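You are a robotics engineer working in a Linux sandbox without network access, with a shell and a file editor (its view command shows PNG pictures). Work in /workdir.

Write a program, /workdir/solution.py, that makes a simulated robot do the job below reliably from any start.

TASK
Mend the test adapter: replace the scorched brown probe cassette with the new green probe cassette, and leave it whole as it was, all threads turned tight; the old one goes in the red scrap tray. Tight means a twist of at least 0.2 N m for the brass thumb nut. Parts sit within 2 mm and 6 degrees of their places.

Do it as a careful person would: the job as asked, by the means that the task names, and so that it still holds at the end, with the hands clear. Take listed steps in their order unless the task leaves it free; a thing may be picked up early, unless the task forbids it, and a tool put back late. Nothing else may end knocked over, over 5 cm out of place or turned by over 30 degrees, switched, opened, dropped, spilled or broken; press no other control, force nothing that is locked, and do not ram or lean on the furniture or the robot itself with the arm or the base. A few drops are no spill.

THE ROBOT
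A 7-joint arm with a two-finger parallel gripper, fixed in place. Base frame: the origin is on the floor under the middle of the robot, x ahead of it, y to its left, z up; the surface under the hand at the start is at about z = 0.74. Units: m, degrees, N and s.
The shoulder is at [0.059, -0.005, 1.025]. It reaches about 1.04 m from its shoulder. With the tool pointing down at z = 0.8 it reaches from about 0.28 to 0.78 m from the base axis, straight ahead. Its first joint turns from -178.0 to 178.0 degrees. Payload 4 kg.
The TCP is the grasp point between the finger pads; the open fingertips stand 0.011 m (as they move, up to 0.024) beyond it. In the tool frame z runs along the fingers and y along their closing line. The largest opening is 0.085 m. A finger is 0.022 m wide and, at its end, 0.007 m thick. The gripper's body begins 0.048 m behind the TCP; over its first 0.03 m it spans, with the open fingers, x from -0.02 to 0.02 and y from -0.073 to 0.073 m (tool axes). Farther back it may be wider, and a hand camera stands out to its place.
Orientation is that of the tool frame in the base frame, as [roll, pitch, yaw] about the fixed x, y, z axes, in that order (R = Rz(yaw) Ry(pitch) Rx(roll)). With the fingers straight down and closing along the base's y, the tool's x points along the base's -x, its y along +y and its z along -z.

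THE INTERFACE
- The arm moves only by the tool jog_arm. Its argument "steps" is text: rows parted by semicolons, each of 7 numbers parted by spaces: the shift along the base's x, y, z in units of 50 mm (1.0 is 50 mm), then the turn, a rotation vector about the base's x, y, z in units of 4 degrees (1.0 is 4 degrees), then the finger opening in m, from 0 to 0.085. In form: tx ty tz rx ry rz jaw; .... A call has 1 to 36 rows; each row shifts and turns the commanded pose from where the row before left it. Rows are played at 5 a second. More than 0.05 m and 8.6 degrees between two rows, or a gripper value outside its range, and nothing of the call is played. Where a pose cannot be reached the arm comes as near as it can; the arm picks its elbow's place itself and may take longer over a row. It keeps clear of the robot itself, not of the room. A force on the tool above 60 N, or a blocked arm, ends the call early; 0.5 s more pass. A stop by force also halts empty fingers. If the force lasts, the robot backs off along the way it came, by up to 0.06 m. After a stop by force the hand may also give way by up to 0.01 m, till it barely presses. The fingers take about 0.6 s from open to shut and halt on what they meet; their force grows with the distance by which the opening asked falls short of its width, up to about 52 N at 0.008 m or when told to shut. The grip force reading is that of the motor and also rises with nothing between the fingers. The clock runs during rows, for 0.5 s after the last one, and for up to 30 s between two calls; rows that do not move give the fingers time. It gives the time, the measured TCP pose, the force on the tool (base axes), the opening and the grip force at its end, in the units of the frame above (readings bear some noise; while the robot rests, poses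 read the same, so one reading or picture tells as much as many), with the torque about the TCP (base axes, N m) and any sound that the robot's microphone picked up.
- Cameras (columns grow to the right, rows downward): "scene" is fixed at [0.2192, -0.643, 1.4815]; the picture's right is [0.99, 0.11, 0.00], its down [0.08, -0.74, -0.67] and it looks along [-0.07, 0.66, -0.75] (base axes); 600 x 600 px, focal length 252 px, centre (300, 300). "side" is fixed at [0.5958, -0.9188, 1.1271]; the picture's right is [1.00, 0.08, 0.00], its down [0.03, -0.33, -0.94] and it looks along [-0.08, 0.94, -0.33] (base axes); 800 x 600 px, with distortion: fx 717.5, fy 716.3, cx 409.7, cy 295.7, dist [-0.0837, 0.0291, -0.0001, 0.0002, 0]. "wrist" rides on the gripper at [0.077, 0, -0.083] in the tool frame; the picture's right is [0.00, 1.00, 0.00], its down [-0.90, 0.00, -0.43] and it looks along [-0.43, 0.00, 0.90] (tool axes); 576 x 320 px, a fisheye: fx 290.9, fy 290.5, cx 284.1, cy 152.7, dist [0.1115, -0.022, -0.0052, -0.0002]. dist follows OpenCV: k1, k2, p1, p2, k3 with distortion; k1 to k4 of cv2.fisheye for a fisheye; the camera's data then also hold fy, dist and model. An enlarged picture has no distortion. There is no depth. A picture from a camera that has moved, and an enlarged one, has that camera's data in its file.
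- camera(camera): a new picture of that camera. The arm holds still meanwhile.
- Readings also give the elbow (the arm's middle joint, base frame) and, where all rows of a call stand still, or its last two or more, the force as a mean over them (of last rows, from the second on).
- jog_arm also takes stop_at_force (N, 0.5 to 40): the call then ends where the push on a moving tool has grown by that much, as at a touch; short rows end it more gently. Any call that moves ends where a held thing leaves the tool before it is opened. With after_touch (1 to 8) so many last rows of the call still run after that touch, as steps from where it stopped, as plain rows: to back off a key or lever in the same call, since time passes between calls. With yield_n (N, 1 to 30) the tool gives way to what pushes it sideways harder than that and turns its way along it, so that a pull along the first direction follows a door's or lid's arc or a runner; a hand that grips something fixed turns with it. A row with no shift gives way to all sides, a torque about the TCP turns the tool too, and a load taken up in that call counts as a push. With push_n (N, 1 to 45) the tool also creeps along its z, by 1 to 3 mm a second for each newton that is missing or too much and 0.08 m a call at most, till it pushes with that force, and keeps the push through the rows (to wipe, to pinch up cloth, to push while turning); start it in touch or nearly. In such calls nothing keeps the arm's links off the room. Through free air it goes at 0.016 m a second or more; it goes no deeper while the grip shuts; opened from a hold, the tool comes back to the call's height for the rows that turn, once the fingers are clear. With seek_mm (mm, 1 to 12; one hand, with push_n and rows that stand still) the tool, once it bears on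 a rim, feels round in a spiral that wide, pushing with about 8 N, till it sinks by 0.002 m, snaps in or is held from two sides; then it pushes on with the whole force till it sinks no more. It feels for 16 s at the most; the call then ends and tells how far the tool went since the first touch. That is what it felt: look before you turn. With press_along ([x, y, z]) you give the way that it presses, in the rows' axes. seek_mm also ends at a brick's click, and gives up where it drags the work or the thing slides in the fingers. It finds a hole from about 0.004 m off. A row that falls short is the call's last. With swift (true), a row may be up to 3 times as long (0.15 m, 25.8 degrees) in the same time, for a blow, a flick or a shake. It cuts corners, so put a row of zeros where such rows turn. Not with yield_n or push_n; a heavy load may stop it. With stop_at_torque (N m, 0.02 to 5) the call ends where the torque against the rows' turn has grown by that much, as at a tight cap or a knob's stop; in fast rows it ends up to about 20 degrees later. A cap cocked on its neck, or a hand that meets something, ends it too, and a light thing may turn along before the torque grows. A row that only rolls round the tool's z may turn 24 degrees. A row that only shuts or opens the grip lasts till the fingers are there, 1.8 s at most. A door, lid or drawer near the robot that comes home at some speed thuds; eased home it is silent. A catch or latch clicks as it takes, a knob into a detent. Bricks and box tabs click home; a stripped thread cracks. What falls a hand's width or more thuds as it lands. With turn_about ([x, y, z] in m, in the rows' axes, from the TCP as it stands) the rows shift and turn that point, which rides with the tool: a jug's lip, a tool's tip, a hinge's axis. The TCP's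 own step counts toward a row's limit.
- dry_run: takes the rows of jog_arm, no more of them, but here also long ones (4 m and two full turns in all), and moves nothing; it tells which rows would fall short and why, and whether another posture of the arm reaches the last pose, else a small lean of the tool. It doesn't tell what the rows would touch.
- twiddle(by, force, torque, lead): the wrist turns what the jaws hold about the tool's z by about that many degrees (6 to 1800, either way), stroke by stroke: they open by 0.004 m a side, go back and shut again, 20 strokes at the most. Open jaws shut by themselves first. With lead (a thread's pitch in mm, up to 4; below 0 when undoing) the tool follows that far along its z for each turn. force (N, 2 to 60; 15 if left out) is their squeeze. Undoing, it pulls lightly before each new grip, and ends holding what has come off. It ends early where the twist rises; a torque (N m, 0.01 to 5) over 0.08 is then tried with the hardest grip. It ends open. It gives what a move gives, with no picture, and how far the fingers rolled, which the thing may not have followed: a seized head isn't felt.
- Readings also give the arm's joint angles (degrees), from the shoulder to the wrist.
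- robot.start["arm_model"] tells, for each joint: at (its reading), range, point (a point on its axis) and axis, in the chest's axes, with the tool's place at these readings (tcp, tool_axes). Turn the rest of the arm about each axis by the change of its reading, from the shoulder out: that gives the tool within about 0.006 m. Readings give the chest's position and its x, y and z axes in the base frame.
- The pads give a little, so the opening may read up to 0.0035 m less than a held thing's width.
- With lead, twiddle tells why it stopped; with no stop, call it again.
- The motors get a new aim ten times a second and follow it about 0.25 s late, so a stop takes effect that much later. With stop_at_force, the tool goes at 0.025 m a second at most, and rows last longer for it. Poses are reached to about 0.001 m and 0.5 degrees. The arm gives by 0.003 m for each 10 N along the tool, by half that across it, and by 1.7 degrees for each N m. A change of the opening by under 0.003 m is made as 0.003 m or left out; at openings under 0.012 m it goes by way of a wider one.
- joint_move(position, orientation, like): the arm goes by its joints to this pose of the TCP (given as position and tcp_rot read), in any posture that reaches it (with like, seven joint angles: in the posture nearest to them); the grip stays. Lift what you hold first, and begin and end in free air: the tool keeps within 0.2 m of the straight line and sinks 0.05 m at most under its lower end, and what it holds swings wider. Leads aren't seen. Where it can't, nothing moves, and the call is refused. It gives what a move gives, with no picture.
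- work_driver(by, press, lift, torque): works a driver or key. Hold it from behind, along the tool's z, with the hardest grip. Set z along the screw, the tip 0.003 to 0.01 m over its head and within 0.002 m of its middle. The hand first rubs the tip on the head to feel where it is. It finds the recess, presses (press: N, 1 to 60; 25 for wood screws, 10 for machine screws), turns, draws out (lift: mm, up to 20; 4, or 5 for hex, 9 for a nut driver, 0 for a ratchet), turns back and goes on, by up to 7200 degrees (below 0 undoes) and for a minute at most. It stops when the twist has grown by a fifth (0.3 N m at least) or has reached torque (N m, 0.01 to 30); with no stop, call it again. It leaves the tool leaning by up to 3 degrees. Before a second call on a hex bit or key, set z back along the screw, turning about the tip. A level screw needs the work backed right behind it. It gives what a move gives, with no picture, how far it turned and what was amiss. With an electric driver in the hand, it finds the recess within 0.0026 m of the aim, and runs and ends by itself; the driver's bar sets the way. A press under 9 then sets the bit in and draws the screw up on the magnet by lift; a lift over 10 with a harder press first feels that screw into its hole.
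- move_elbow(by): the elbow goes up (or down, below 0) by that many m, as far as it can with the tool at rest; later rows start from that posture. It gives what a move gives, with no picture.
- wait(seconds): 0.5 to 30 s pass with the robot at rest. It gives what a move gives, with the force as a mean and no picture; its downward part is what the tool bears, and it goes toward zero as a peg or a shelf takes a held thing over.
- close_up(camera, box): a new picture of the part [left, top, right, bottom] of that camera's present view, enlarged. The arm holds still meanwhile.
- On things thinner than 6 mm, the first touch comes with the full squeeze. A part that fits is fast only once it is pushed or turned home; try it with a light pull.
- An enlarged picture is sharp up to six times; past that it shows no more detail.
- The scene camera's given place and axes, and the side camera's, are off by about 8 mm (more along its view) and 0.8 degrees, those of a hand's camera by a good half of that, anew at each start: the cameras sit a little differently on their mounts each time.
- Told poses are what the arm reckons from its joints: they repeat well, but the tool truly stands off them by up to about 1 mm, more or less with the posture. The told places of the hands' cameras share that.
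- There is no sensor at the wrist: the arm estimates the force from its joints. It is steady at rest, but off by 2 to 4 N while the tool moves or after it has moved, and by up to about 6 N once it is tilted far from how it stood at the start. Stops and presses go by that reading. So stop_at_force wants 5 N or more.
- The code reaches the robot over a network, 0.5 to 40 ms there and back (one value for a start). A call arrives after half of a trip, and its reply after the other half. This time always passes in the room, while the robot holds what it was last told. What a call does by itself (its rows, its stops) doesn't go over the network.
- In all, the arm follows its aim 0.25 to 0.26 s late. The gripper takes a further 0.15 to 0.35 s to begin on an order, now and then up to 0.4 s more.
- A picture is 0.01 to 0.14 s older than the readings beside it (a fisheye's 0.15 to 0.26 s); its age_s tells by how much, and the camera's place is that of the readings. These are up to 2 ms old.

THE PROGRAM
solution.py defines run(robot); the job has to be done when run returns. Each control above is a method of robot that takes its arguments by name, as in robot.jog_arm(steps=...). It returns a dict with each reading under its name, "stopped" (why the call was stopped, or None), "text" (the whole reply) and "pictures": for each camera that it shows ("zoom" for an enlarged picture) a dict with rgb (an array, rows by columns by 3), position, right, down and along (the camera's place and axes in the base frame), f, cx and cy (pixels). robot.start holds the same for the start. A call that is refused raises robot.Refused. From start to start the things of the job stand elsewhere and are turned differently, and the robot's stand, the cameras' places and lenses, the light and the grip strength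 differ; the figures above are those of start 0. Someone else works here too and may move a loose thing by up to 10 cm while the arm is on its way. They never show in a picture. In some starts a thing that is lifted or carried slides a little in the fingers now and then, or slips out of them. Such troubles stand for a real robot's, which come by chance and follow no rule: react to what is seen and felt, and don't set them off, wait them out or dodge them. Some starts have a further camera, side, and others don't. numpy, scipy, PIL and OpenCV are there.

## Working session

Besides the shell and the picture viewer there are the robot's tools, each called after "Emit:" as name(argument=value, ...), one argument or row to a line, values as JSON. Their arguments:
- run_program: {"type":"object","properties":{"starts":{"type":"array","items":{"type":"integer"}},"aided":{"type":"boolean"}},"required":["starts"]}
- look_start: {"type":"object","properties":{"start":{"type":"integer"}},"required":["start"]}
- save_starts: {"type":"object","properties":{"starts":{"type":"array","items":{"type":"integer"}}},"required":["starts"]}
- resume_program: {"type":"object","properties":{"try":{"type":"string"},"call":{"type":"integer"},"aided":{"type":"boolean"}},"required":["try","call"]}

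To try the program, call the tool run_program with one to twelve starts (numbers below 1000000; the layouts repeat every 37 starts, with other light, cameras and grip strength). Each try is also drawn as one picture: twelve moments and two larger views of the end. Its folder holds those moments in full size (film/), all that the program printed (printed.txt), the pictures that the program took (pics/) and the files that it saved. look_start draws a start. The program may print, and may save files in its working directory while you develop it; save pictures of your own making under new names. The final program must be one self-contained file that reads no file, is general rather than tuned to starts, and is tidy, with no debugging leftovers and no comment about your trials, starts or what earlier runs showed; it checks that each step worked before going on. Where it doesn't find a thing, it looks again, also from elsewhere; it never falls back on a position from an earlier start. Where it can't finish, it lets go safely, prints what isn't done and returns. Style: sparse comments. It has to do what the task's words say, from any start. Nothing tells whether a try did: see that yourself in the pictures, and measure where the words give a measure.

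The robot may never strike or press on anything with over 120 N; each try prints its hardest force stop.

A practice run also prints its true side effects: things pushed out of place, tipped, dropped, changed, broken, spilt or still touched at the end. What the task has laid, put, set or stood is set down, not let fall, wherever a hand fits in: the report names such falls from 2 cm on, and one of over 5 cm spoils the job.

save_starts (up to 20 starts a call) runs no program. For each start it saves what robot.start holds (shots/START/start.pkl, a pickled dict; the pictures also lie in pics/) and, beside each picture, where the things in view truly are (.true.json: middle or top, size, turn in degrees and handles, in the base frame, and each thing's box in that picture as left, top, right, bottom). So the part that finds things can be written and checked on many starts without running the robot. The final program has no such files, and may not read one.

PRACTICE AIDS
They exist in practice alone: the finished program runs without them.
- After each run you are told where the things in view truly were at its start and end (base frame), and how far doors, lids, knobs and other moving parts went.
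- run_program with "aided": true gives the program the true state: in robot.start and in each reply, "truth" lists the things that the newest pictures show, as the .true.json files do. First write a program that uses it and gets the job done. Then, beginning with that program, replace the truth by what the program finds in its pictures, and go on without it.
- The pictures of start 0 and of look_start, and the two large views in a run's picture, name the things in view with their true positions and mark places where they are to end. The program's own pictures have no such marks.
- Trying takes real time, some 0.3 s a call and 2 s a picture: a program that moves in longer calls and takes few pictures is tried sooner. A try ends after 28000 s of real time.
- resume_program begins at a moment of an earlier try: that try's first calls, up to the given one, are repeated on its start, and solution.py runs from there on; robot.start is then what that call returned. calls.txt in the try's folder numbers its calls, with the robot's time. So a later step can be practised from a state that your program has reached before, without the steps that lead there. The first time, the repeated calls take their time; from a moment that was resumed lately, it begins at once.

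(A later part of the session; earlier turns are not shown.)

View /workdir/tmp/a.png

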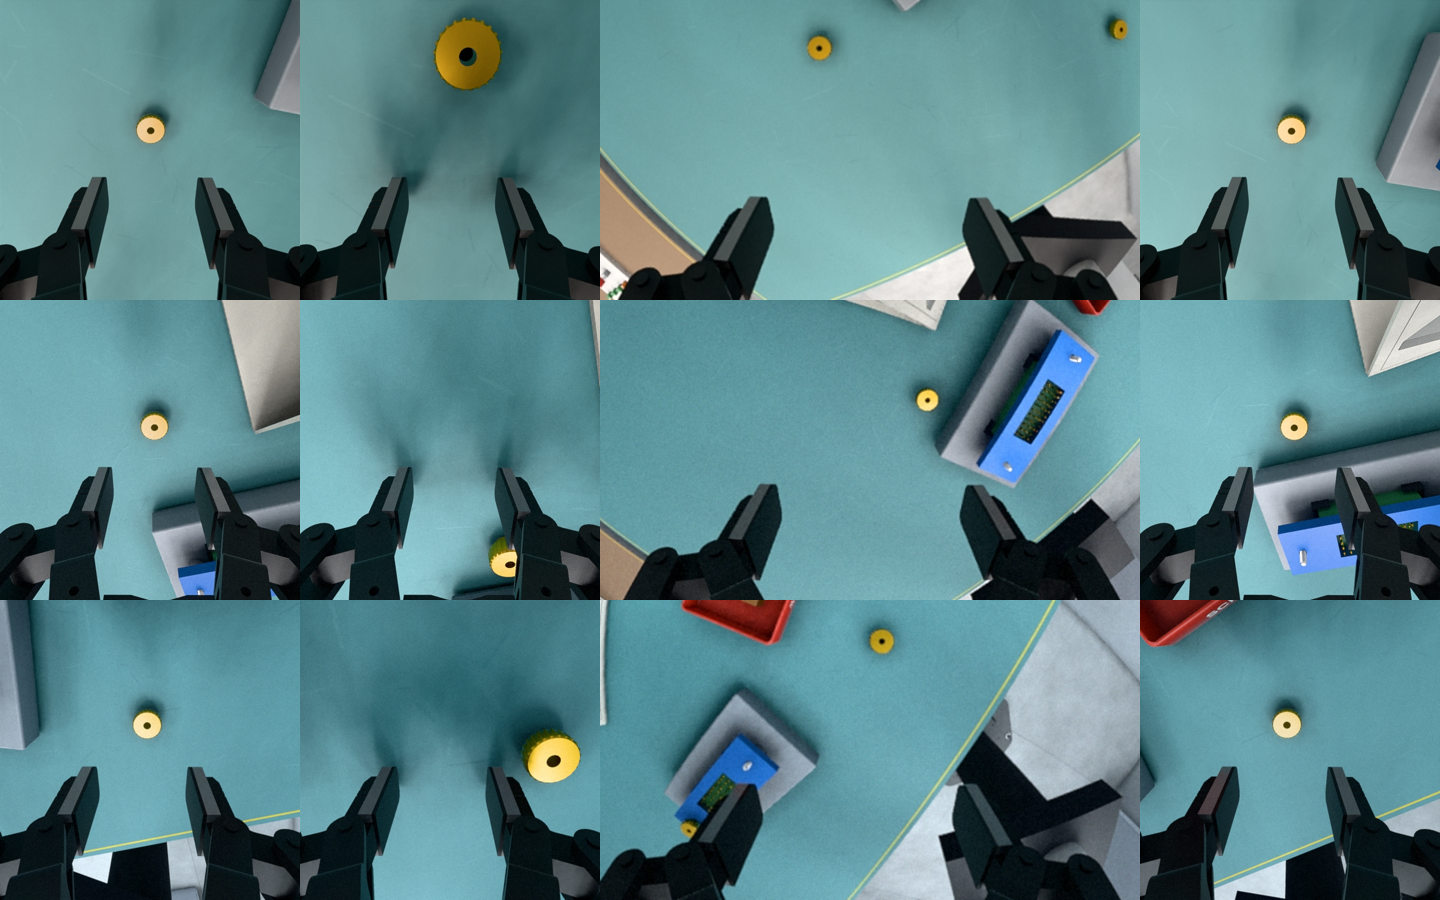

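Emit:
run_program(
  starts=[111024,111025,111026,111027,111028,111029,111030,111031,111032,111033,111034,111035],
)

```text
start 111024: the program ran to its end; ended at 1560 s after 486 calls; force stops 0; side effects: none; picture: runs/037_start111024/film.png
truly, at the start (base frame, m): grey test adapter middle [0.552, 0.445, 0.778], turned 10.0 degrees; green probe cassette middle [0.439, 0.567, 0.755], turned 59.0 degrees; blue clamping frame middle [0.552, 0.446, 0.799], turned 10.0 degrees; brass thumb nut middle [0.487, 0.434, 0.812], turned 10.0 degrees; brass thumb nut middle [0.617, 0.458, 0.812], turned 10.0 degrees; scorched brown probe cassette middle [0.552, 0.446, 0.789], turned 10.0 degrees; red scrap tray top [0.788, 0.308, 0.744], turned -45.0 degrees
truly, at the end (base frame, m): grey test adapter middle [0.548, 0.443, 0.778], turned 11.0 degrees; green probe cassette middle [0.548, 0.443, 0.789], turned -169.0 degrees; blue clamping frame middle [0.549, 0.444, 0.799], turned 11.0 degrees; brass thumb nut middle [0.483, 0.431, 0.812], turned -108.0 degrees; brass thumb nut middle [0.613, 0.456, 0.812], turned -69.0 degrees; scorched brown probe cassette middle [0.79, 0.309, 0.759], turned -43.0 degrees; red scrap tray top [0.788, 0.308, 0.744], turned -45.0 degrees
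Trouble: stopped in row 8: the held thing left the tool; the commanded pose is now the measured one.
Trouble: the fingers do not get round the green cassette.
Done.

start 111025: the program ran to its end; ended at 1319 s after 354 calls; force stops 0; side effects: none; picture: runs/037_start111025/film.png
truly, at the start (base frame, m): grey test adapter middle [0.406, 0.32, 0.778], turned -83.0 degrees; green probe cassette middle [0.348, 0.664, 0.755], turned 156.0 degrees; blue clamping frame middle [0.406, 0.32, 0.799], turned -83.0 degrees; brass thumb nut middle [0.399, 0.386, 0.812], turned -83.0 degrees; brass thumb nut middle [0.414, 0.255, 0.812], turned -83.0 degrees; scorched brown probe cassette middle [0.406, 0.32, 0.789], turned -83.0 degrees; red scrap tray top [0.647, 0.237, 0.744], turned -45.0 degrees
truly, at the end (base frame, m): grey test adapter middle [0.405, 0.32, 0.778], turned -83.0 degrees; green probe cassette middle [0.406, 0.321, 0.789], turned 97.0 degrees; blue clamping frame middle [0.407, 0.321, 0.799], turned -83.0 degrees; brass thumb nut middle [0.398, 0.386, 0.812], turned 98.0 degrees; brass thumb nut middle [0.414, 0.255, 0.812], turned 123.0 degrees; scorched brown probe cassette middle [0.647, 0.236, 0.759], turned 135.0 degrees; red scrap tray top [0.647, 0.237, 0.744], turned -45.0 degrees; red scrap tray middle [0.647, 0.237, 0.755], turned -45.0 degrees
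Done.

start 111026: the program ran to its end; ended at 1327 s after 345 calls; force stops 0; side effects: none; picture: runs/037_start111026/film.png
truly, at the start (base frame, m): grey test adapter middle [0.594, 0.394, 0.778], turned -78.0 degrees; green probe cassette middle [0.395, 0.296, 0.755], turned -137.0 degrees; blue clamping frame middle [0.595, 0.394, 0.799], turned -78.0 degrees; brass thumb nut middle [0.581, 0.458, 0.812], turned -78.0 degrees; brass thumb nut middle [0.609, 0.329, 0.812], turned -78.0 degrees; scorched brown probe cassette middle [0.595, 0.394, 0.789], turned -78.0 degrees; red scrap tray top [0.718, 0.166, 0.744], turned -45.0 degrees
truly, at the end (base frame, m): grey test adapter middle [0.594, 0.394, 0.778], turned -78.0 degrees; green probe cassette middle [0.595, 0.393, 0.789], turned -78.0 degrees; blue clamping frame middle [0.595, 0.394, 0.799], turned -78.0 degrees; brass thumb nut middle [0.581, 0.458, 0.812], turned 10.0 degrees; brass thumb nut middle [0.609, 0.329, 0.812], turned -113.0 degrees; scorched brown probe cassette middle [0.719, 0.166, 0.759], turned 135.0 degrees; red scrap tray top [0.718, 0.166, 0.744], turned -45.0 degrees
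Done.

start 111027: the program ran to its end; ended at 1328 s after 347 calls; force stops 0; side effects: none; picture: runs/037_start111027/film.png
truly, at the start (base frame, m): grey test adapter middle [0.423, 0.219, 0.778], turned -26.0 degrees; green probe cassette middle [0.272, 0.398, 0.755], turned -70.0 degrees; blue clamping frame middle [0.423, 0.219, 0.799], turned -26.0 degrees; brass thumb nut middle [0.364, 0.248, 0.812], turned -26.0 degrees; brass thumb nut middle [0.483, 0.191, 0.812], turned -26.0 degrees; scorched brown probe cassette middle [0.423, 0.219, 0.789], turned -26.0 degrees; red scrap tray top [0.647, 0.237, 0.744], turned -45.0 degrees; red scrap tray middle [0.647, 0.237, 0.755], turned -45.0 degrees; leaflet middle [0.722, 0.51, 0.873], turned -46.0 degrees
truly, at the end (base frame, m): grey test adapter middle [0.423, 0.219, 0.778], turned -26.0 degrees; green probe cassette middle [0.424, 0.22, 0.789], turned 154.0 degrees; blue clamping frame middle [0.424, 0.22, 0.799], turned -25.0 degrees; brass thumb nut middle [0.364, 0.248, 0.812], turned 19.0 degrees; brass thumb nut middle [0.483, 0.191, 0.812], turned 179.0 degrees; scorched brown probe cassette middle [0.647, 0.238, 0.759], turned -45.0 degrees; red scrap tray top [0.647, 0.237, 0.744], turned -45.0 degrees; red scrap tray middle [0.647, 0.237, 0.755], turned -45.0 degrees
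Done.

start 111028: the program ran to its end; ended at 1305 s after 359 calls; force stops 0; side effects: none; picture: runs/037_start111028/film.png
truly, at the start (base frame, m): grey test adapter middle [0.544, 0.397, 0.778], turned -96.0 degrees; green probe cassette middle [0.331, 0.563, 0.755], turned 128.0 degrees; blue clamping frame middle [0.545, 0.397, 0.799], turned -96.0 degrees; brass thumb nut middle [0.552, 0.463, 0.812], turned -96.0 degrees; brass thumb nut middle [0.538, 0.332, 0.812], turned -96.0 degrees; scorched brown probe cassette middle [0.545, 0.397, 0.789], turned -96.0 degrees; red scrap tray top [0.718, 0.237, 0.744], turned -45.0 degrees
truly, at the end (base frame, m): grey test adapter middle [0.544, 0.397, 0.778], turned -96.0 degrees; green probe cassette middle [0.545, 0.398, 0.789], turned 84.0 degrees; blue clamping frame middle [0.545, 0.398, 0.799], turned -96.0 degrees; brass thumb nut middle [0.552, 0.463, 0.812], turned -152.0 degrees; brass thumb nut middle [0.538, 0.332, 0.812], turned -132.0 degrees; scorched brown probe cassette middle [0.718, 0.237, 0.759], turned 135.0 degrees; red scrap tray top [0.718, 0.237, 0.744], turned -45.0 degrees
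Done.

start 111029: the program ran to its end; ended at 1385 s after 399 calls; force stops 0; side effects: none; picture: runs/037_start111029/film.png
truly, at the start (base frame, m): grey test adapter middle [0.464, 0.434, 0.778], turned -53.0 degrees; green probe cassette middle [0.466, 0.65, 0.755], turned -48.0 degrees; blue clamping frame middle [0.465, 0.435, 0.799], turned -53.0 degrees; brass thumb nut middle [0.425, 0.488, 0.812], turned -53.0 degrees; brass thumb nut middle [0.504, 0.382, 0.812], turned -53.0 degrees; scorched brown probe cassette middle [0.465, 0.435, 0.789], turned -53.0 degrees; red scrap tray top [0.647, 0.308, 0.744], turned -45.0 degrees; red scrap tray middle [0.647, 0.308, 0.755], turned -45.0 degrees
truly, at the end (base frame, m): grey test adapter middle [0.465, 0.434, 0.778], turned -53.0 degrees; green probe cassette middle [0.466, 0.435, 0.789], turned -53.0 degrees; blue clamping frame middle [0.466, 0.435, 0.799], turned -53.0 degrees; brass thumb nut middle [0.426, 0.488, 0.812], turned 115.0 degrees; brass thumb nut middle [0.505, 0.382, 0.812], turned 108.0 degrees; scorched brown probe cassette middle [0.647, 0.307, 0.759], turned -45.0 degrees; red scrap tray top [0.647, 0.308, 0.744], turned -45.0 degrees; red scrap tray middle [0.647, 0.308, 0.755], turned -45.0 degrees
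Trouble: stopped in row 6: the held thing left the tool; the commanded pose is now the measured one.
Trouble: stopped in row 8: the held thing left the tool; the commanded pose is now the measured one.
Done.

start 111030: the program ran to its end; ended at 1382 s after 363 calls; force stops 0; side effects: none; picture: runs/037_start111030/film.png
truly, at the start (base frame, m): grey test adapter middle [0.426, -0.058, 0.778], turned -100.0 degrees; green probe cassette middle [0.602, 0.079, 0.755], turned 124.0 degrees; blue clamping frame middle [0.427, -0.058, 0.799], turned -100.0 degrees; brass thumb nut middle [0.438, 0.007, 0.812], turned -100.0 degrees; brass thumb nut middle [0.415, -0.123, 0.812], turned -100.0 degrees; scorched brown probe cassette middle [0.427, -0.058, 0.789], turned -100.0 degrees; red scrap tray top [0.575, -0.24, 0.744], turned -90.0 degrees
truly, at the end (base frame, m): grey test adapter middle [0.426, -0.058, 0.778], turned -100.0 degrees; green probe cassette middle [0.427, -0.058, 0.789], turned -100.0 degrees; blue clamping frame middle [0.427, -0.058, 0.799], turned -100.0 degrees; brass thumb nut middle [0.438, 0.007, 0.812], turned 124.0 degrees; brass thumb nut middle [0.416, -0.123, 0.812], turned 141.0 degrees; scorched brown probe cassette middle [0.575, -0.24, 0.759], turned 90.0 degrees; red scrap tray top [0.575, -0.24, 0.744], turned -90.0 degrees; leaflet middle [0.778, -0.018, 0.873], turned -90.0 degrees; red scrap tray middle [0.575, -0.24, 0.755], turned -90.0 degrees
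Done.

start 111031: the program ran to its end; ended at 1321 s after 354 calls; force stops 0; side effects: none; picture: runs/037_start111031/film.png
truly, at the start (base frame, m): grey test adapter middle [0.518, -0.035, 0.778], turned -107.0 degrees; green probe cassette middle [0.565, 0.144, 0.755], turned -71.0 degrees; blue clamping frame middle [0.518, -0.035, 0.799], turned -107.0 degrees; brass thumb nut middle [0.537, 0.028, 0.812], turned -107.0 degrees; brass thumb nut middle [0.5, -0.099, 0.812], turned -107.0 degrees; scorched brown probe cassette middle [0.518, -0.035, 0.789], turned -107.0 degrees; red scrap tray top [0.575, -0.29, 0.744], turned -90.0 degrees
truly, at the end (base frame, m): grey test adapter middle [0.518, -0.035, 0.778], turned -107.0 degrees; green probe cassette middle [0.519, -0.035, 0.789], turned 73.0 degrees; blue clamping frame middle [0.519, -0.035, 0.799], turned -107.0 degrees; brass thumb nut middle [0.538, 0.028, 0.812], turned 98.0 degrees; brass thumb nut middle [0.5, -0.099, 0.812], turned 118.0 degrees; scorched brown probe cassette middle [0.575, -0.29, 0.759], turned 90.0 degrees; red scrap tray top [0.575, -0.29, 0.744], turned -90.0 degrees; red scrap tray middle [0.575, -0.29, 0.755], turned -90.0 degrees
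Done.

start 111032: the program ran to its end; ended at 1383 s after 394 calls; force stops 0; side effects: none; picture: runs/037_start111032/film.png
truly, at the start (base frame, m): grey test adapter middle [0.561, 0.49, 0.778], turned -4.0 degrees; green probe cassette middle [0.397, 0.596, 0.755], turned -100.0 degrees; blue clamping frame middle [0.561, 0.49, 0.799], turned -4.0 degrees; brass thumb nut middle [0.495, 0.494, 0.812], turned -4.0 degrees; brass thumb nut middle [0.627, 0.486, 0.812], turned -4.0 degrees; scorched brown probe cassette middle [0.561, 0.49, 0.789], turned -4.0 degrees; red scrap tray top [0.682, 0.272, 0.744], turned -45.0 degrees
truly, at the end (base frame, m): grey test adapter middle [0.557, 0.486, 0.778], turned -2.0 degrees; green probe cassette middle [0.557, 0.487, 0.789], turned 178.0 degrees; blue clamping frame middle [0.557, 0.487, 0.799], turned -2.0 degrees; brass thumb nut middle [0.491, 0.49, 0.812], turned 168.0 degrees; brass thumb nut middle [0.623, 0.484, 0.812], turned -80.0 degrees; scorched brown probe cassette middle [0.682, 0.273, 0.759], turned -45.0 degrees; red scrap tray top [0.682, 0.272, 0.744], turned -45.0 degrees; red scrap tray middle [0.682, 0.272, 0.755], turned -45.0 degrees
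Done.

start 111033: the program ran to its end; ended at 1360 s after 356 calls; force stops 0; side effects: none; picture: runs/037_start111033/film.png
truly, at the start (base frame, m): grey test adapter middle [0.545, 0.058, 0.778], turned -43.0 degrees; green probe cassette middle [0.476, 0.279, 0.755], turned -98.0 degrees; blue clamping frame middle [0.545, 0.059, 0.799], turned -43.0 degrees; brass thumb nut middle [0.497, 0.104, 0.812], turned -43.0 degrees; brass thumb nut middle [0.593, 0.013, 0.812], turned -43.0 degrees; scorched brown probe cassette middle [0.545, 0.059, 0.789], turned -43.0 degrees; red scrap tray top [0.575, -0.19, 0.744], turned -90.0 degrees; red scrap tray middle [0.575, -0.19, 0.755], turned -90.0 degrees; leaflet middle [0.838, -0.036, 0.873], turned -107.0 degrees
truly, at the end (base frame, m): grey test adapter middle [0.544, 0.058, 0.778], turned -43.0 degrees; green probe cassette middle [0.545, 0.059, 0.789], turned 137.0 degrees; blue clamping frame middle [0.545, 0.059, 0.799], turned -43.0 degrees; brass thumb nut middle [0.497, 0.104, 0.812], turned 156.0 degrees; brass thumb nut middle [0.593, 0.014, 0.812], turned 142.0 degrees; scorched brown probe cassette middle [0.576, -0.19, 0.759], turned -90.0 degrees; red scrap tray top [0.575, -0.19, 0.744], turned -90.0 degrees; red scrap tray middle [0.575, -0.19, 0.755], turned -90.0 degrees; leaflet middle [0.838, -0.036, 0.873], turned -107.0 degrees
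Done.

start 111034: the program ran to its end; ended at 1337 s after 363 calls; force stops 0; side effects: none; picture: runs/037_start111034/film.png
truly, at the start (base frame, m): grey test adapter middle [0.454, 0.5, 0.778], turned -40.0 degrees; green probe cassette middle [0.314, 0.729, 0.755], turned 19.0 degrees; blue clamping frame middle [0.454, 0.5, 0.799], turned -40.0 degrees; brass thumb nut middle [0.404, 0.542, 0.812], turned -40.0 degrees; brass thumb nut middle [0.505, 0.458, 0.812], turned -40.0 degrees; scorched brown probe cassette middle [0.454, 0.5, 0.789], turned -40.0 degrees; red scrap tray top [0.612, 0.272, 0.744], turned -45.0 degrees; red scrap tray middle [0.612, 0.272, 0.755], turned -45.0 degrees
truly, at the end (base frame, m): grey test adapter middle [0.454, 0.499, 0.778], turned -40.0 degrees; green probe cassette middle [0.455, 0.5, 0.789], turned 140.0 degrees; blue clamping frame middle [0.455, 0.5, 0.799], turned -40.0 degrees; brass thumb nut middle [0.404, 0.542, 0.812], turned -94.0 degrees; brass thumb nut middle [0.505, 0.458, 0.812], turned -96.0 degrees; scorched brown probe cassette middle [0.612, 0.273, 0.759], turned 135.0 degrees; red scrap tray top [0.612, 0.272, 0.744], turned -45.0 degrees; red scrap tray middle [0.612, 0.272, 0.755], turned -45.0 degrees
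Done.

start 111035: the program ran to its end; ended at 1355 s after 364 calls; force stops 0; side effects: none; picture: runs/037_start111035/film.png
truly, at the start (base frame, m): grey test adapter middle [0.405, 0.331, 0.778], turned -48.0 degrees; green probe cassette middle [0.546, 0.478, 0.755], turned 131.0 degrees; blue clamping frame middle [0.406, 0.332, 0.799], turned -48.0 degrees; brass thumb nut middle [0.361, 0.381, 0.812], turned -48.0 degrees; brass thumb nut middle [0.45, 0.283, 0.812], turned -48.0 degrees; scorched brown probe cassette middle [0.406, 0.332, 0.789], turned -48.0 degrees; red scrap tray top [0.647, 0.237, 0.744], turned -45.0 degrees; red scrap tray middle [0.647, 0.237, 0.755], turned -45.0 degrees
truly, at the end (base frame, m): grey test adapter middle [0.405, 0.331, 0.778], turned -48.0 degrees; green probe cassette middle [0.406, 0.332, 0.789], turned 132.0 degrees; blue clamping frame middle [0.406, 0.333, 0.799], turned -48.0 degrees; brass thumb nut middle [0.362, 0.381, 0.812], turned -173.0 degrees; brass thumb nut middle [0.45, 0.283, 0.812], turned 73.0 degrees; scorched brown probe cassette middle [0.648, 0.236, 0.759], turned 135.0 degrees; red scrap tray top [0.647, 0.237, 0.744], turned -45.0 degrees; red scrap tray middle [0.647, 0.237, 0.755], turned -45.0 degrees
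Trouble: stopped in row 11: the held thing left the tool; the commanded pose is now the measured one.
Trouble: stopped in row 7: the held thing left the tool; the commanded pose is now the measured one.
Done.
```

Emit:
run_program(
  starts=[148036,148000,148001,148002,148003,148004,148005,148006,148007,148008,148009,148010],
)

```text
start 148036: the program ran to its end; ended at 1425 s after 375 calls; force stops 0; side effects: none; picture: runs/038_start148036/film.png
truly, at the start (base frame, m): grey test adapter middle [0.499, 0.455, 0.778], turned 5.0 degrees; green probe cassette middle [0.582, 0.634, 0.755], turned -59.0 degrees; blue clamping frame middle [0.499, 0.455, 0.799], turned 5.0 degrees; brass thumb nut middle [0.433, 0.45, 0.812], turned 5.0 degrees; brass thumb nut middle [0.564, 0.461, 0.812], turned 5.0 degrees; scorched brown probe cassette middle [0.499, 0.455, 0.789], turned 5.0 degrees; red scrap tray top [0.682, 0.343, 0.744], turned -45.0 degrees
truly, at the end (base frame, m): grey test adapter middle [0.499, 0.454, 0.778], turned 5.0 degrees; green probe cassette middle [0.499, 0.455, 0.789], turned -175.0 degrees; blue clamping frame middle [0.499, 0.454, 0.799], turned 5.0 degrees; brass thumb nut middle [0.433, 0.449, 0.812], turned -47.0 degrees; brass thumb nut middle [0.565, 0.461, 0.812], turned 30.0 degrees; scorched brown probe cassette middle [0.684, 0.343, 0.759], turned -45.0 degrees; red scrap tray top [0.682, 0.343, 0.744], turned -45.0 degrees; red scrap tray middle [0.682, 0.343, 0.755], turned -45.0 degrees
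Done.

start 148000: the program ran to its end; ended at 1372 s after 387 calls; force stops 0; side effects: none; picture: runs/038_start148000/film.png
truly, at the start (base frame, m): grey test adapter middle [0.509, -0.082, 0.778], turned -70.0 degrees; green probe cassette middle [0.44, 0.126, 0.755], turned 58.0 degrees; blue clamping frame middle [0.51, -0.082, 0.799], turned -70.0 degrees; brass thumb nut middle [0.487, -0.02, 0.812], turned -70.0 degrees; brass thumb nut middle [0.533, -0.144, 0.812], turned -70.0 degrees; scorched brown probe cassette middle [0.51, -0.082, 0.789], turned -70.0 degrees; red scrap tray top [0.575, -0.34, 0.744], turned -90.0 degrees
truly, at the end (base frame, m): grey test adapter middle [0.509, -0.082, 0.778], turned -70.0 degrees; green probe cassette middle [0.51, -0.082, 0.789], turned -70.0 degrees; blue clamping frame middle [0.509, -0.081, 0.799], turned -70.0 degrees; brass thumb nut middle [0.487, -0.02, 0.812], turned 151.0 degrees; brass thumb nut middle [0.533, -0.143, 0.812], turned 136.0 degrees; scorched brown probe cassette middle [0.575, -0.341, 0.759], turned -90.0 degrees; red scrap tray top [0.575, -0.34, 0.744], turned -90.0 degrees; leaflet middle [0.838, -0.167, 0.873], turned -71.0 degrees
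Trouble: the thumb nut is not where it should be.
Done.

start 148001: the program ran to its end; ended at 1305 s after 332 calls; force stops 0; side effects: none; picture: runs/038_start148001/film.png
truly, at the start (base frame, m): grey test adapter middle [0.625, -0.016, 0.778], turned -135.0 degrees; green probe cassette middle [0.519, 0.208, 0.755], turned -62.0 degrees; blue clamping frame middle [0.626, -0.017, 0.799], turned -135.0 degrees; brass thumb nut middle [0.673, 0.029, 0.812], turned -135.0 degrees; brass thumb nut middle [0.579, -0.063, 0.812], turned -135.0 degrees; scorched brown probe cassette middle [0.626, -0.017, 0.789], turned -135.0 degrees; red scrap tray top [0.575, -0.29, 0.744], turned -90.0 degrees; red scrap tray middle [0.575, -0.29, 0.755], turned -90.0 degrees
truly, at the end (base frame, m): grey test adapter middle [0.626, -0.017, 0.778], turned -135.0 degrees; green probe cassette middle [0.626, -0.017, 0.789], turned 45.0 degrees; blue clamping frame middle [0.627, -0.017, 0.799], turned -135.0 degrees; brass thumb nut middle [0.673, 0.029, 0.812], turned 102.0 degrees; brass thumb nut middle [0.579, -0.064, 0.812], turned 31.0 degrees; scorched brown probe cassette middle [0.576, -0.291, 0.759], turned 90.0 degrees; red scrap tray top [0.575, -0.29, 0.744], turned -90.0 degrees; red scrap tray middle [0.575, -0.29, 0.755], turned -90.0 degrees
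Done.

start 148002: the program ran to its end; ended at 1394 s after 391 calls; force stops 0; side effects: none; picture: runs/038_start148002/film.png
truly, at the start (base frame, m): grey test adapter middle [0.518, 0.471, 0.778], turned -84.0 degrees; green probe cassette middle [0.42, 0.64, 0.755], turned 172.0 degrees; blue clamping frame middle [0.519, 0.471, 0.799], turned -84.0 degrees; brass thumb nut middle [0.512, 0.536, 0.812], turned -84.0 degrees; brass thumb nut middle [0.525, 0.405, 0.812], turned -84.0 degrees; scorched brown probe cassette middle [0.519, 0.471, 0.789], turned -84.0 degrees; red scrap tray top [0.753, 0.343, 0.744], turned -45.0 degrees
truly, at the end (base frame, m): grey test adapter middle [0.51, 0.462, 0.778], turned -85.0 degrees; green probe cassette middle [0.511, 0.462, 0.789], turned -85.0 degrees; blue clamping frame middle [0.512, 0.462, 0.799], turned -85.0 degrees; brass thumb nut middle [0.505, 0.528, 0.812], turned -95.0 degrees; brass thumb nut middle [0.517, 0.396, 0.812], turned -12.0 degrees; scorched brown probe cassette middle [0.753, 0.343, 0.759], turned 135.0 degrees; red scrap tray top [0.753, 0.343, 0.744], turned -45.0 degrees
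Done.

start 148003: the program ran to its end; ended at 1798 s after 585 calls; force stops 0; side effects: none; picture: runs/038_start148003/film.png
truly, at the start (base frame, m): grey test adapter middle [0.611, 0.009, 0.778], turned -135.0 degrees; green probe cassette middle [0.673, 0.264, 0.755], turned -2.0 degrees; blue clamping frame middle [0.612, 0.009, 0.799], turned -135.0 degrees; brass thumb nut middle [0.658, 0.055, 0.812], turned -135.0 degrees; brass thumb nut middle [0.565, -0.038, 0.812], turned -135.0 degrees; scorched brown probe cassette middle [0.612, 0.009, 0.789], turned -135.0 degrees; red scrap tray top [0.575, -0.24, 0.744], turned -90.0 degrees
truly, at the end (base frame, m): grey test adapter middle [0.611, 0.009, 0.778], turned -135.0 degrees; green probe cassette middle [0.612, 0.008, 0.789], turned 45.0 degrees; blue clamping frame middle [0.612, 0.008, 0.799], turned -135.0 degrees; brass thumb nut middle [0.659, 0.055, 0.812], turned 120.0 degrees; brass thumb nut middle [0.565, -0.038, 0.812], turned -17.0 degrees; scorched brown probe cassette middle [0.575, -0.241, 0.759], turned 90.0 degrees; red scrap tray top [0.575, -0.24, 0.744], turned -90.0 degrees; red scrap tray middle [0.575, -0.24, 0.755], turned -90.0 degrees; leaflet middle [0.873, 0.006, 0.873], turned -84.0 degrees
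Trouble: stopped in row 8: the held thing left the tool; the commanded pose is now the measured one.
Trouble: stopped in row 5: the held thing left the tool; the commanded pose is now the measured one.
Trouble: no way to reach it.
Trouble: the brown cassette is not between the fingers.
Trouble: the brown cassette is not to be seen.
Trouble: no way to reach it.
Done.

start 148004: the program ran to its end; ended at 1302 s after 334 calls; force stops 0; side effects: none; picture: runs/038_start148004/film.png
truly, at the start (base frame, m): grey test adapter middle [0.681, -0.07, 0.778], turned -67.0 degrees; green probe cassette middle [0.7, 0.116, 0.755], turned 30.0 degrees; blue clamping frame middle [0.682, -0.07, 0.799], turned -67.0 degrees; brass thumb nut middle [0.656, -0.009, 0.812], turned -67.0 degrees; brass thumb nut middle [0.707, -0.131, 0.812], turned -67.0 degrees; scorched brown probe cassette middle [0.682, -0.07, 0.789], turned -67.0 degrees; red scrap tray top [0.575, -0.29, 0.744], turned -90.0 degrees; red scrap tray middle [0.575, -0.29, 0.755], turned -90.0 degrees
truly, at the end (base frame, m): grey test adapter middle [0.681, -0.07, 0.778], turned -67.0 degrees; green probe cassette middle [0.682, -0.07, 0.789], turned -67.0 degrees; blue clamping frame middle [0.682, -0.07, 0.799], turned -67.0 degrees; brass thumb nut middle [0.656, -0.009, 0.812], turned 94.0 degrees; brass thumb nut middle [0.707, -0.131, 0.812], turned 46.0 degrees; scorched brown probe cassette middle [0.575, -0.291, 0.759], turned -90.0 degrees; red scrap tray top [0.575, -0.29, 0.744], turned -90.0 degrees; red scrap tray middle [0.575, -0.29, 0.755], turned -90.0 degrees
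Done.

start 148005: the program ran to its end; ended at 1377 s after 376 calls; force stops 0; side effects: none; picture: runs/038_start148005/film.png
truly, at the start (base frame, m): grey test adapter middle [0.555, 0.443, 0.778], turned 4.0 degrees; green probe cassette middle [0.321, 0.484, 0.755], turned -59.0 degrees; blue clamping frame middle [0.555, 0.444, 0.799], turned 4.0 degrees; brass thumb nut middle [0.489, 0.439, 0.812], turned 4.0 degrees; brass thumb nut middle [0.621, 0.448, 0.812], turned 4.0 degrees; scorched brown probe cassette middle [0.555, 0.444, 0.789], turned 4.0 degrees; red scrap tray top [0.647, 0.237, 0.744], turned -45.0 degrees
truly, at the end (base frame, m): grey test adapter middle [0.549, 0.439, 0.778], turned 6.0 degrees; green probe cassette middle [0.549, 0.439, 0.789], turned -174.0 degrees; blue clamping frame middle [0.55, 0.44, 0.799], turned 6.0 degrees; brass thumb nut middle [0.483, 0.433, 0.812], turned -30.0 degrees; brass thumb nut middle [0.615, 0.447, 0.812], turned -54.0 degrees; scorched brown probe cassette middle [0.647, 0.237, 0.759], turned 135.0 degrees; red scrap tray top [0.647, 0.237, 0.744], turned -45.0 degrees; red scrap tray middle [0.647, 0.237, 0.755], turned -45.0 degrees
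Trouble: the clamping frame is not where it should be.
Done.

start 148006: the program ran to its end; ended at 1411 s after 383 calls; force stops 0; side effects: none; picture: runs/038_start148006/film.png
truly, at the start (base frame, m): grey test adapter middle [0.581, 0.261, 0.778], turned -46.0 degrees; green probe cassette middle [0.47, 0.58, 0.755], turned -95.0 degrees; blue clamping frame middle [0.581, 0.261, 0.799], turned -46.0 degrees; brass thumb nut middle [0.535, 0.309, 0.812], turned -46.0 degrees; brass thumb nut middle [0.627, 0.214, 0.812], turned -46.0 degrees; scorched brown probe cassette middle [0.581, 0.261, 0.789], turned -46.0 degrees; red scrap tray top [0.617, 0.497, 0.744], turned -68.0 degrees
truly, at the end (base frame, m): grey test adapter middle [0.581, 0.261, 0.778], turned -46.0 degrees; green probe cassette middle [0.581, 0.262, 0.789], turned 134.0 degrees; blue clamping frame middle [0.582, 0.262, 0.799], turned -46.0 degrees; brass thumb nut middle [0.535, 0.309, 0.812], turned -143.0 degrees; brass thumb nut middle [0.627, 0.214, 0.812], turned 117.0 degrees; scorched brown probe cassette middle [0.623, 0.483, 0.759], turned 112.0 degrees; red scrap tray top [0.617, 0.497, 0.744], turned -68.0 degrees; red scrap tray middle [0.617, 0.497, 0.755], turned -68.0 degrees
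Done.

start 148007: the program ran to its end; ended at 1503 s after 426 calls; force stops 0; side effects: none; picture: runs/038_start148007/film.png
truly, at the start (base frame, m): grey test adapter middle [0.135, 0.687, 0.778], turned -8.0 degrees; green probe cassette middle [0.251, 0.456, 0.755], turned 123.0 degrees; blue clamping frame middle [0.135, 0.688, 0.799], turned -8.0 degrees; brass thumb nut middle [0.069, 0.698, 0.812], turned -8.0 degrees; brass thumb nut middle [0.2, 0.678, 0.812], turned -8.0 degrees; scorched brown probe cassette middle [0.135, 0.688, 0.789], turned -8.0 degrees; red scrap tray top [0.39, 0.575, 0.744], turned 0.0 degrees
truly, at the end (base frame, m): grey test adapter middle [0.134, 0.687, 0.778], turned -8.0 degrees; green probe cassette middle [0.134, 0.688, 0.789], turned -9.0 degrees; blue clamping frame middle [0.134, 0.688, 0.799], turned -9.0 degrees; brass thumb nut middle [0.069, 0.697, 0.812], turned -61.0 degrees; brass thumb nut middle [0.2, 0.678, 0.812], turned 63.0 degrees; scorched brown probe cassette middle [0.39, 0.576, 0.759], turned 0.0 degrees; red scrap tray top [0.39, 0.575, 0.744], turned 0.0 degrees; red scrap tray middle [0.39, 0.575, 0.755], turned 0.0 degrees
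Trouble: stopped in row 5: the held thing left the tool; the commanded pose is now the measured one.
Trouble: the fingers missed the clamping frame.
Trouble: the thumb nut is not where it should be.
Trouble: the thumb nut is not where it should be.
Done.

start 148008: the program ran to its end; ended at 1418 s after 398 calls; force stops 0; side effects: none; picture: runs/038_start148008/film.png
truly, at the start (base frame, m): grey test adapter middle [0.538, 0.052, 0.778], turned -58.0 degrees; green probe cassette middle [0.722, 0.158, 0.755], turned 62.0 degrees; blue clamping frame middle [0.539, 0.053, 0.799], turned -58.0 degrees; brass thumb nut middle [0.504, 0.109, 0.812], turned -58.0 degrees; brass thumb nut middle [0.574, -0.003, 0.812], turned -58.0 degrees; scorched brown probe cassette middle [0.539, 0.053, 0.789], turned -58.0 degrees; red scrap tray top [0.575, -0.19, 0.744], turned -90.0 degrees
truly, at the end (base frame, m): grey test adapter middle [0.538, 0.052, 0.778], turned -58.0 degrees; green probe cassette middle [0.539, 0.053, 0.789], turned -58.0 degrees; blue clamping frame middle [0.539, 0.053, 0.799], turned -58.0 degrees; brass thumb nut middle [0.504, 0.109, 0.812], turned 147.0 degrees; brass thumb nut middle [0.574, -0.003, 0.812], turned 127.0 degrees; scorched brown probe cassette middle [0.575, -0.19, 0.759], turned -90.0 degrees; red scrap tray top [0.575, -0.19, 0.744], turned -90.0 degrees; red scrap tray middle [0.575, -0.19, 0.755], turned -90.0 degrees
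Trouble: the green cassette is not between the fingers.
Trouble: stopped in row 7: the held thing left the tool; the commanded pose is now the measured one.
Done.

start 148009: the program ran to its end; ended at 1361 s after 370 calls; force stops 0; side effects: none; picture: runs/038_start148009/film.png
truly, at the start (base frame, m): grey test adapter middle [0.501, 0.562, 0.778], turned -30.0 degrees; green probe cassette middle [0.675, 0.309, 0.755], turned 131.0 degrees; blue clamping frame middle [0.501, 0.563, 0.799], turned -30.0 degrees; brass thumb nut middle [0.444, 0.596, 0.812], turned -30.0 degrees; brass thumb nut middle [0.558, 0.53, 0.812], turned -30.0 degrees; scorched brown probe cassette middle [0.501, 0.563, 0.789], turned -30.0 degrees; red scrap tray top [0.45, 0.32, 0.744], turned 50.0 degrees; red scrap tray middle [0.45, 0.32, 0.755], turned 50.0 degrees
truly, at the end (base frame, m): grey test adapter middle [0.499, 0.56, 0.778], turned -28.0 degrees; green probe cassette middle [0.499, 0.561, 0.789], turned 152.0 degrees; blue clamping frame middle [0.5, 0.561, 0.799], turned -28.0 degrees; brass thumb nut middle [0.441, 0.592, 0.812], turned 96.0 degrees; brass thumb nut middle [0.557, 0.53, 0.812], turned -102.0 degrees; scorched brown probe cassette middle [0.45, 0.321, 0.759], turned 50.0 degrees; red scrap tray top [0.45, 0.32, 0.744], turned 50.0 degrees; red scrap tray middle [0.45, 0.32, 0.755], turned 50.0 degrees
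Done.

start 148010: the program ran to its end; ended at 1281 s after 340 calls; force stops 0; side effects: none; picture: runs/038_start148010/film.png
truly, at the start (base frame, m): grey test adapter middle [0.445, 0.443, 0.778], turned 3.0 degrees; green probe cassette middle [0.191, 0.551, 0.755], turned -5.0 degrees; blue clamping frame middle [0.445, 0.444, 0.799], turned 3.0 degrees; brass thumb nut middle [0.379, 0.44, 0.812], turned 3.0 degrees; brass thumb nut middle [0.511, 0.448, 0.812], turned 3.0 degrees; scorched brown probe cassette middle [0.445, 0.444, 0.789], turned 3.0 degrees; red scrap tray top [0.612, 0.272, 0.744], turned -45.0 degrees
truly, at the end (base frame, m): grey test adapter middle [0.445, 0.443, 0.778], turned 3.0 degrees; green probe cassette middle [0.445, 0.444, 0.789], turned 3.0 degrees; blue clamping frame middle [0.445, 0.444, 0.799], turned 3.0 degrees; brass thumb nut middle [0.379, 0.44, 0.812], turned -171.0 degrees; brass thumb nut middle [0.511, 0.448, 0.812], turned -32.0 degrees; scorched brown probe cassette middle [0.611, 0.274, 0.759], turned -45.0 degrees; red scrap tray top [0.612, 0.272, 0.744], turned -45.0 degrees; red scrap tray middle [0.612, 0.272, 0.755], turned -45.0 degrees
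Done.
```

View /workdir/runs/038_start148003/film.png

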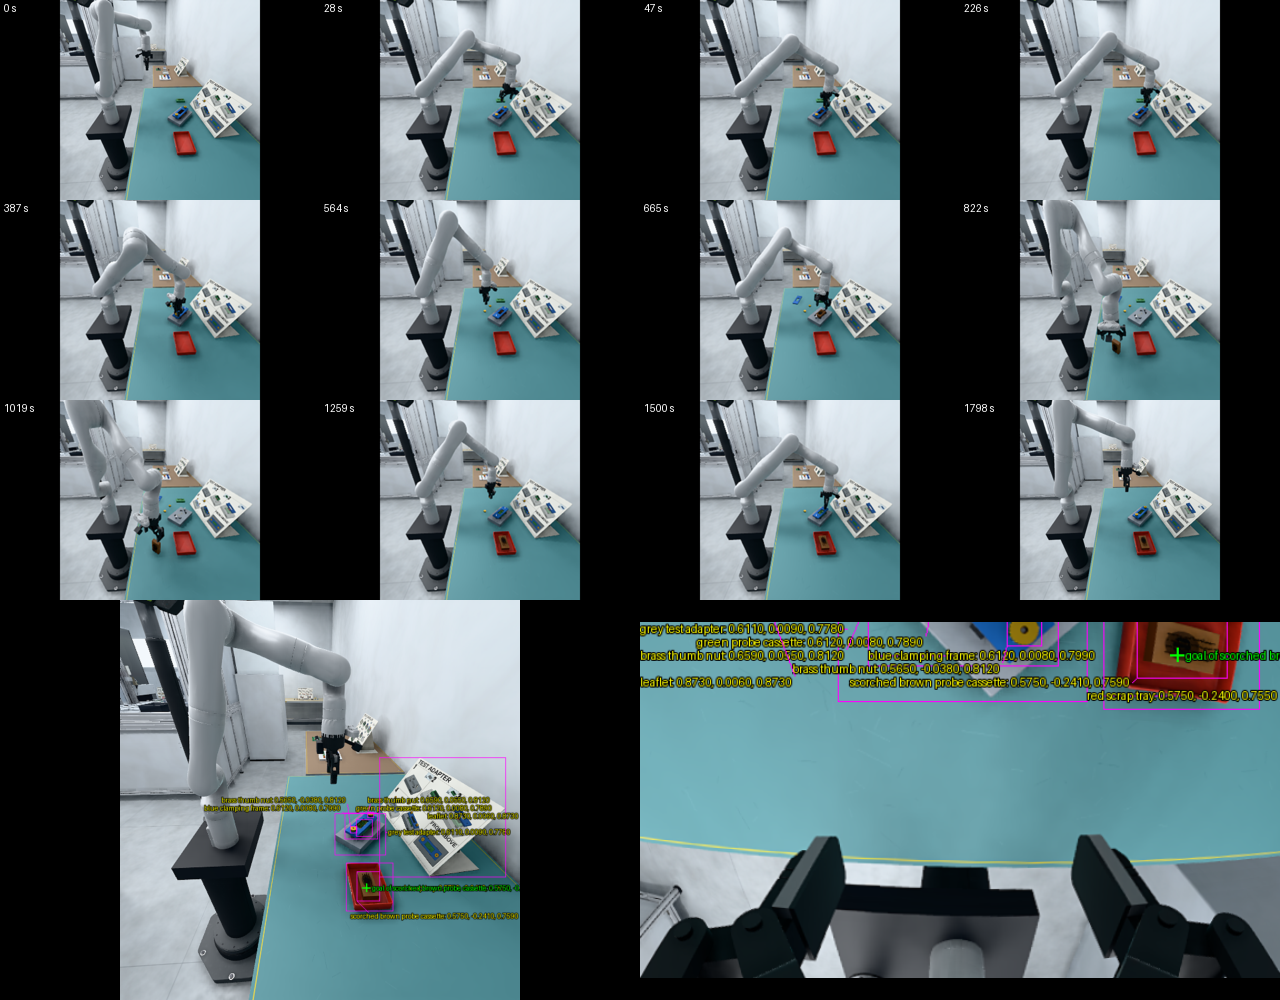

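```bash
cd /workdir && md5sum solution.py runs/03[678]_start*/solution.py | awk '{print $1}' | sort | uniq -c; echo slips: $(cat runs/03[678]_start*/printed.txt | grep -c "left the tool") in $(grep -l "left the tool" runs/03[678]_start*/printed.txt | wc -l) tries; cat runs/03[678]_start*/printed.txt | sed 's/row [0-9]*/row N/' | sort | uniq -c | sort -rn | cut -c1-110; ls runs/038_start148003/pics | grep png | tr '\n' ' '
```

```text
     37 ef13a49498c9d9b633deba0fdb963028
slips: 15 in 9 tries
     36 Done.
     15 Trouble: stopped in row N: the held thing left the tool; the commanded pose is now the measured one.
      3 Trouble: the thumb nut is not where it should be.
      3 Trouble: the thumb nut is not between the fingers.
      2 Trouble: the green cassette is not between the fingers.
      2 Trouble: the fingers do not get round the green cassette.
      2 Trouble: no way to reach it.
      1 Trouble: the fingers missed the clamping frame.
      1 Trouble: the clamping frame is not where it should be.
      1 Trouble: the brown cassette is not to be seen.
      1 Trouble: the brown cassette is not between the fingers.
000_scene.png 000_side.png 000_wrist.png 006_wrist.png 009_wrist.png 011_wrist.png 015_zoom.png 019_zoom.png 023_zoom.png 025_zoom.png 028_zoom.png 041_zoom.png 051_zoom.png 059_zoom.png 062_wrist.png 073_zoom.png 077_zoom.png 089_zoom.png 102_zoom.png 110_zoom.png 113_wrist.png 124_zoom.png 126_zoom.png 130_zoom.png 134_zoom.png 139_wrist.png 141_wrist.png 145_zoom.png 147_zoom.png 149_zoom.png 154_zoom.png 159_zoom.png 163_wrist.png 173_zoom.png 176_zoom.png 179_zoom.png 184_zoom.png 189_zoom.png 194_wrist.png 196_wrist.png 198_zoom.png 201_zoom.png 204_zoom.png 207_zoom.png 211_zoom.png 216_zoom.png 220_wrist.png 231_zoom.png 236_zoom.png 240_zoom.png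 244_zoom.png 252_wrist.png 255_wrist.png 258_zoom.png 260_zoom.png 262_wrist.png 264_wrist.png 266_wrist.png 270_zoom.png 272_zoom.png 275_wrist.png 279_wrist.png 281_wrist.png 285_wrist.png 292_zoom.png 298_zoom.png 302_zoom.png 305_zoom.png 309_wrist.png 311_wrist.png 315_zoom.png 317_zoom.png 319_wrist.png 321_wrist.png 324_wrist.png 326_zoom.png 329_zoom.png 333_wrist.png 339_wrist.png 341_wrist.png 346_wrist.png 351_zoom.png 357_zoom.png 363_zoom.png 366_zoom.png 370_zoom.png 373_zoom.png 378_zoom.png 383_zoom.png 391_wrist.png 394_wrist.png 404_zoom.png 406_zoom.png 408_zoom.png 412_zoom.png 417_zoom.png 419_wrist.png 432_zoom.png 437_zoom.png 442_zoom.png 447_zoom.png 451_zoom.png 453_zoom.png 462_zoom.png 465_zoom.png 470_zoom.png 475_zoom.png 477_zoom.png 479_zoom.png 487_zoom.png 489_zoom.png 493_zoom.png 499_zoom.png 501_zoom.png 503_zoom.png 510_zoom.png 512_zoom.png 522_zoom.png 533_zoom.png 542_zoom.png 553_zoom.png 558_zoom.png 563_zoom.png 565_zoom.png 567_zoom.png 574_zoom.png 577_zoom.png 588_zoom.png 599_zoom.png 608_zoom.png 618_zoom.png 622_zoom.png 624_zoom.png 
```

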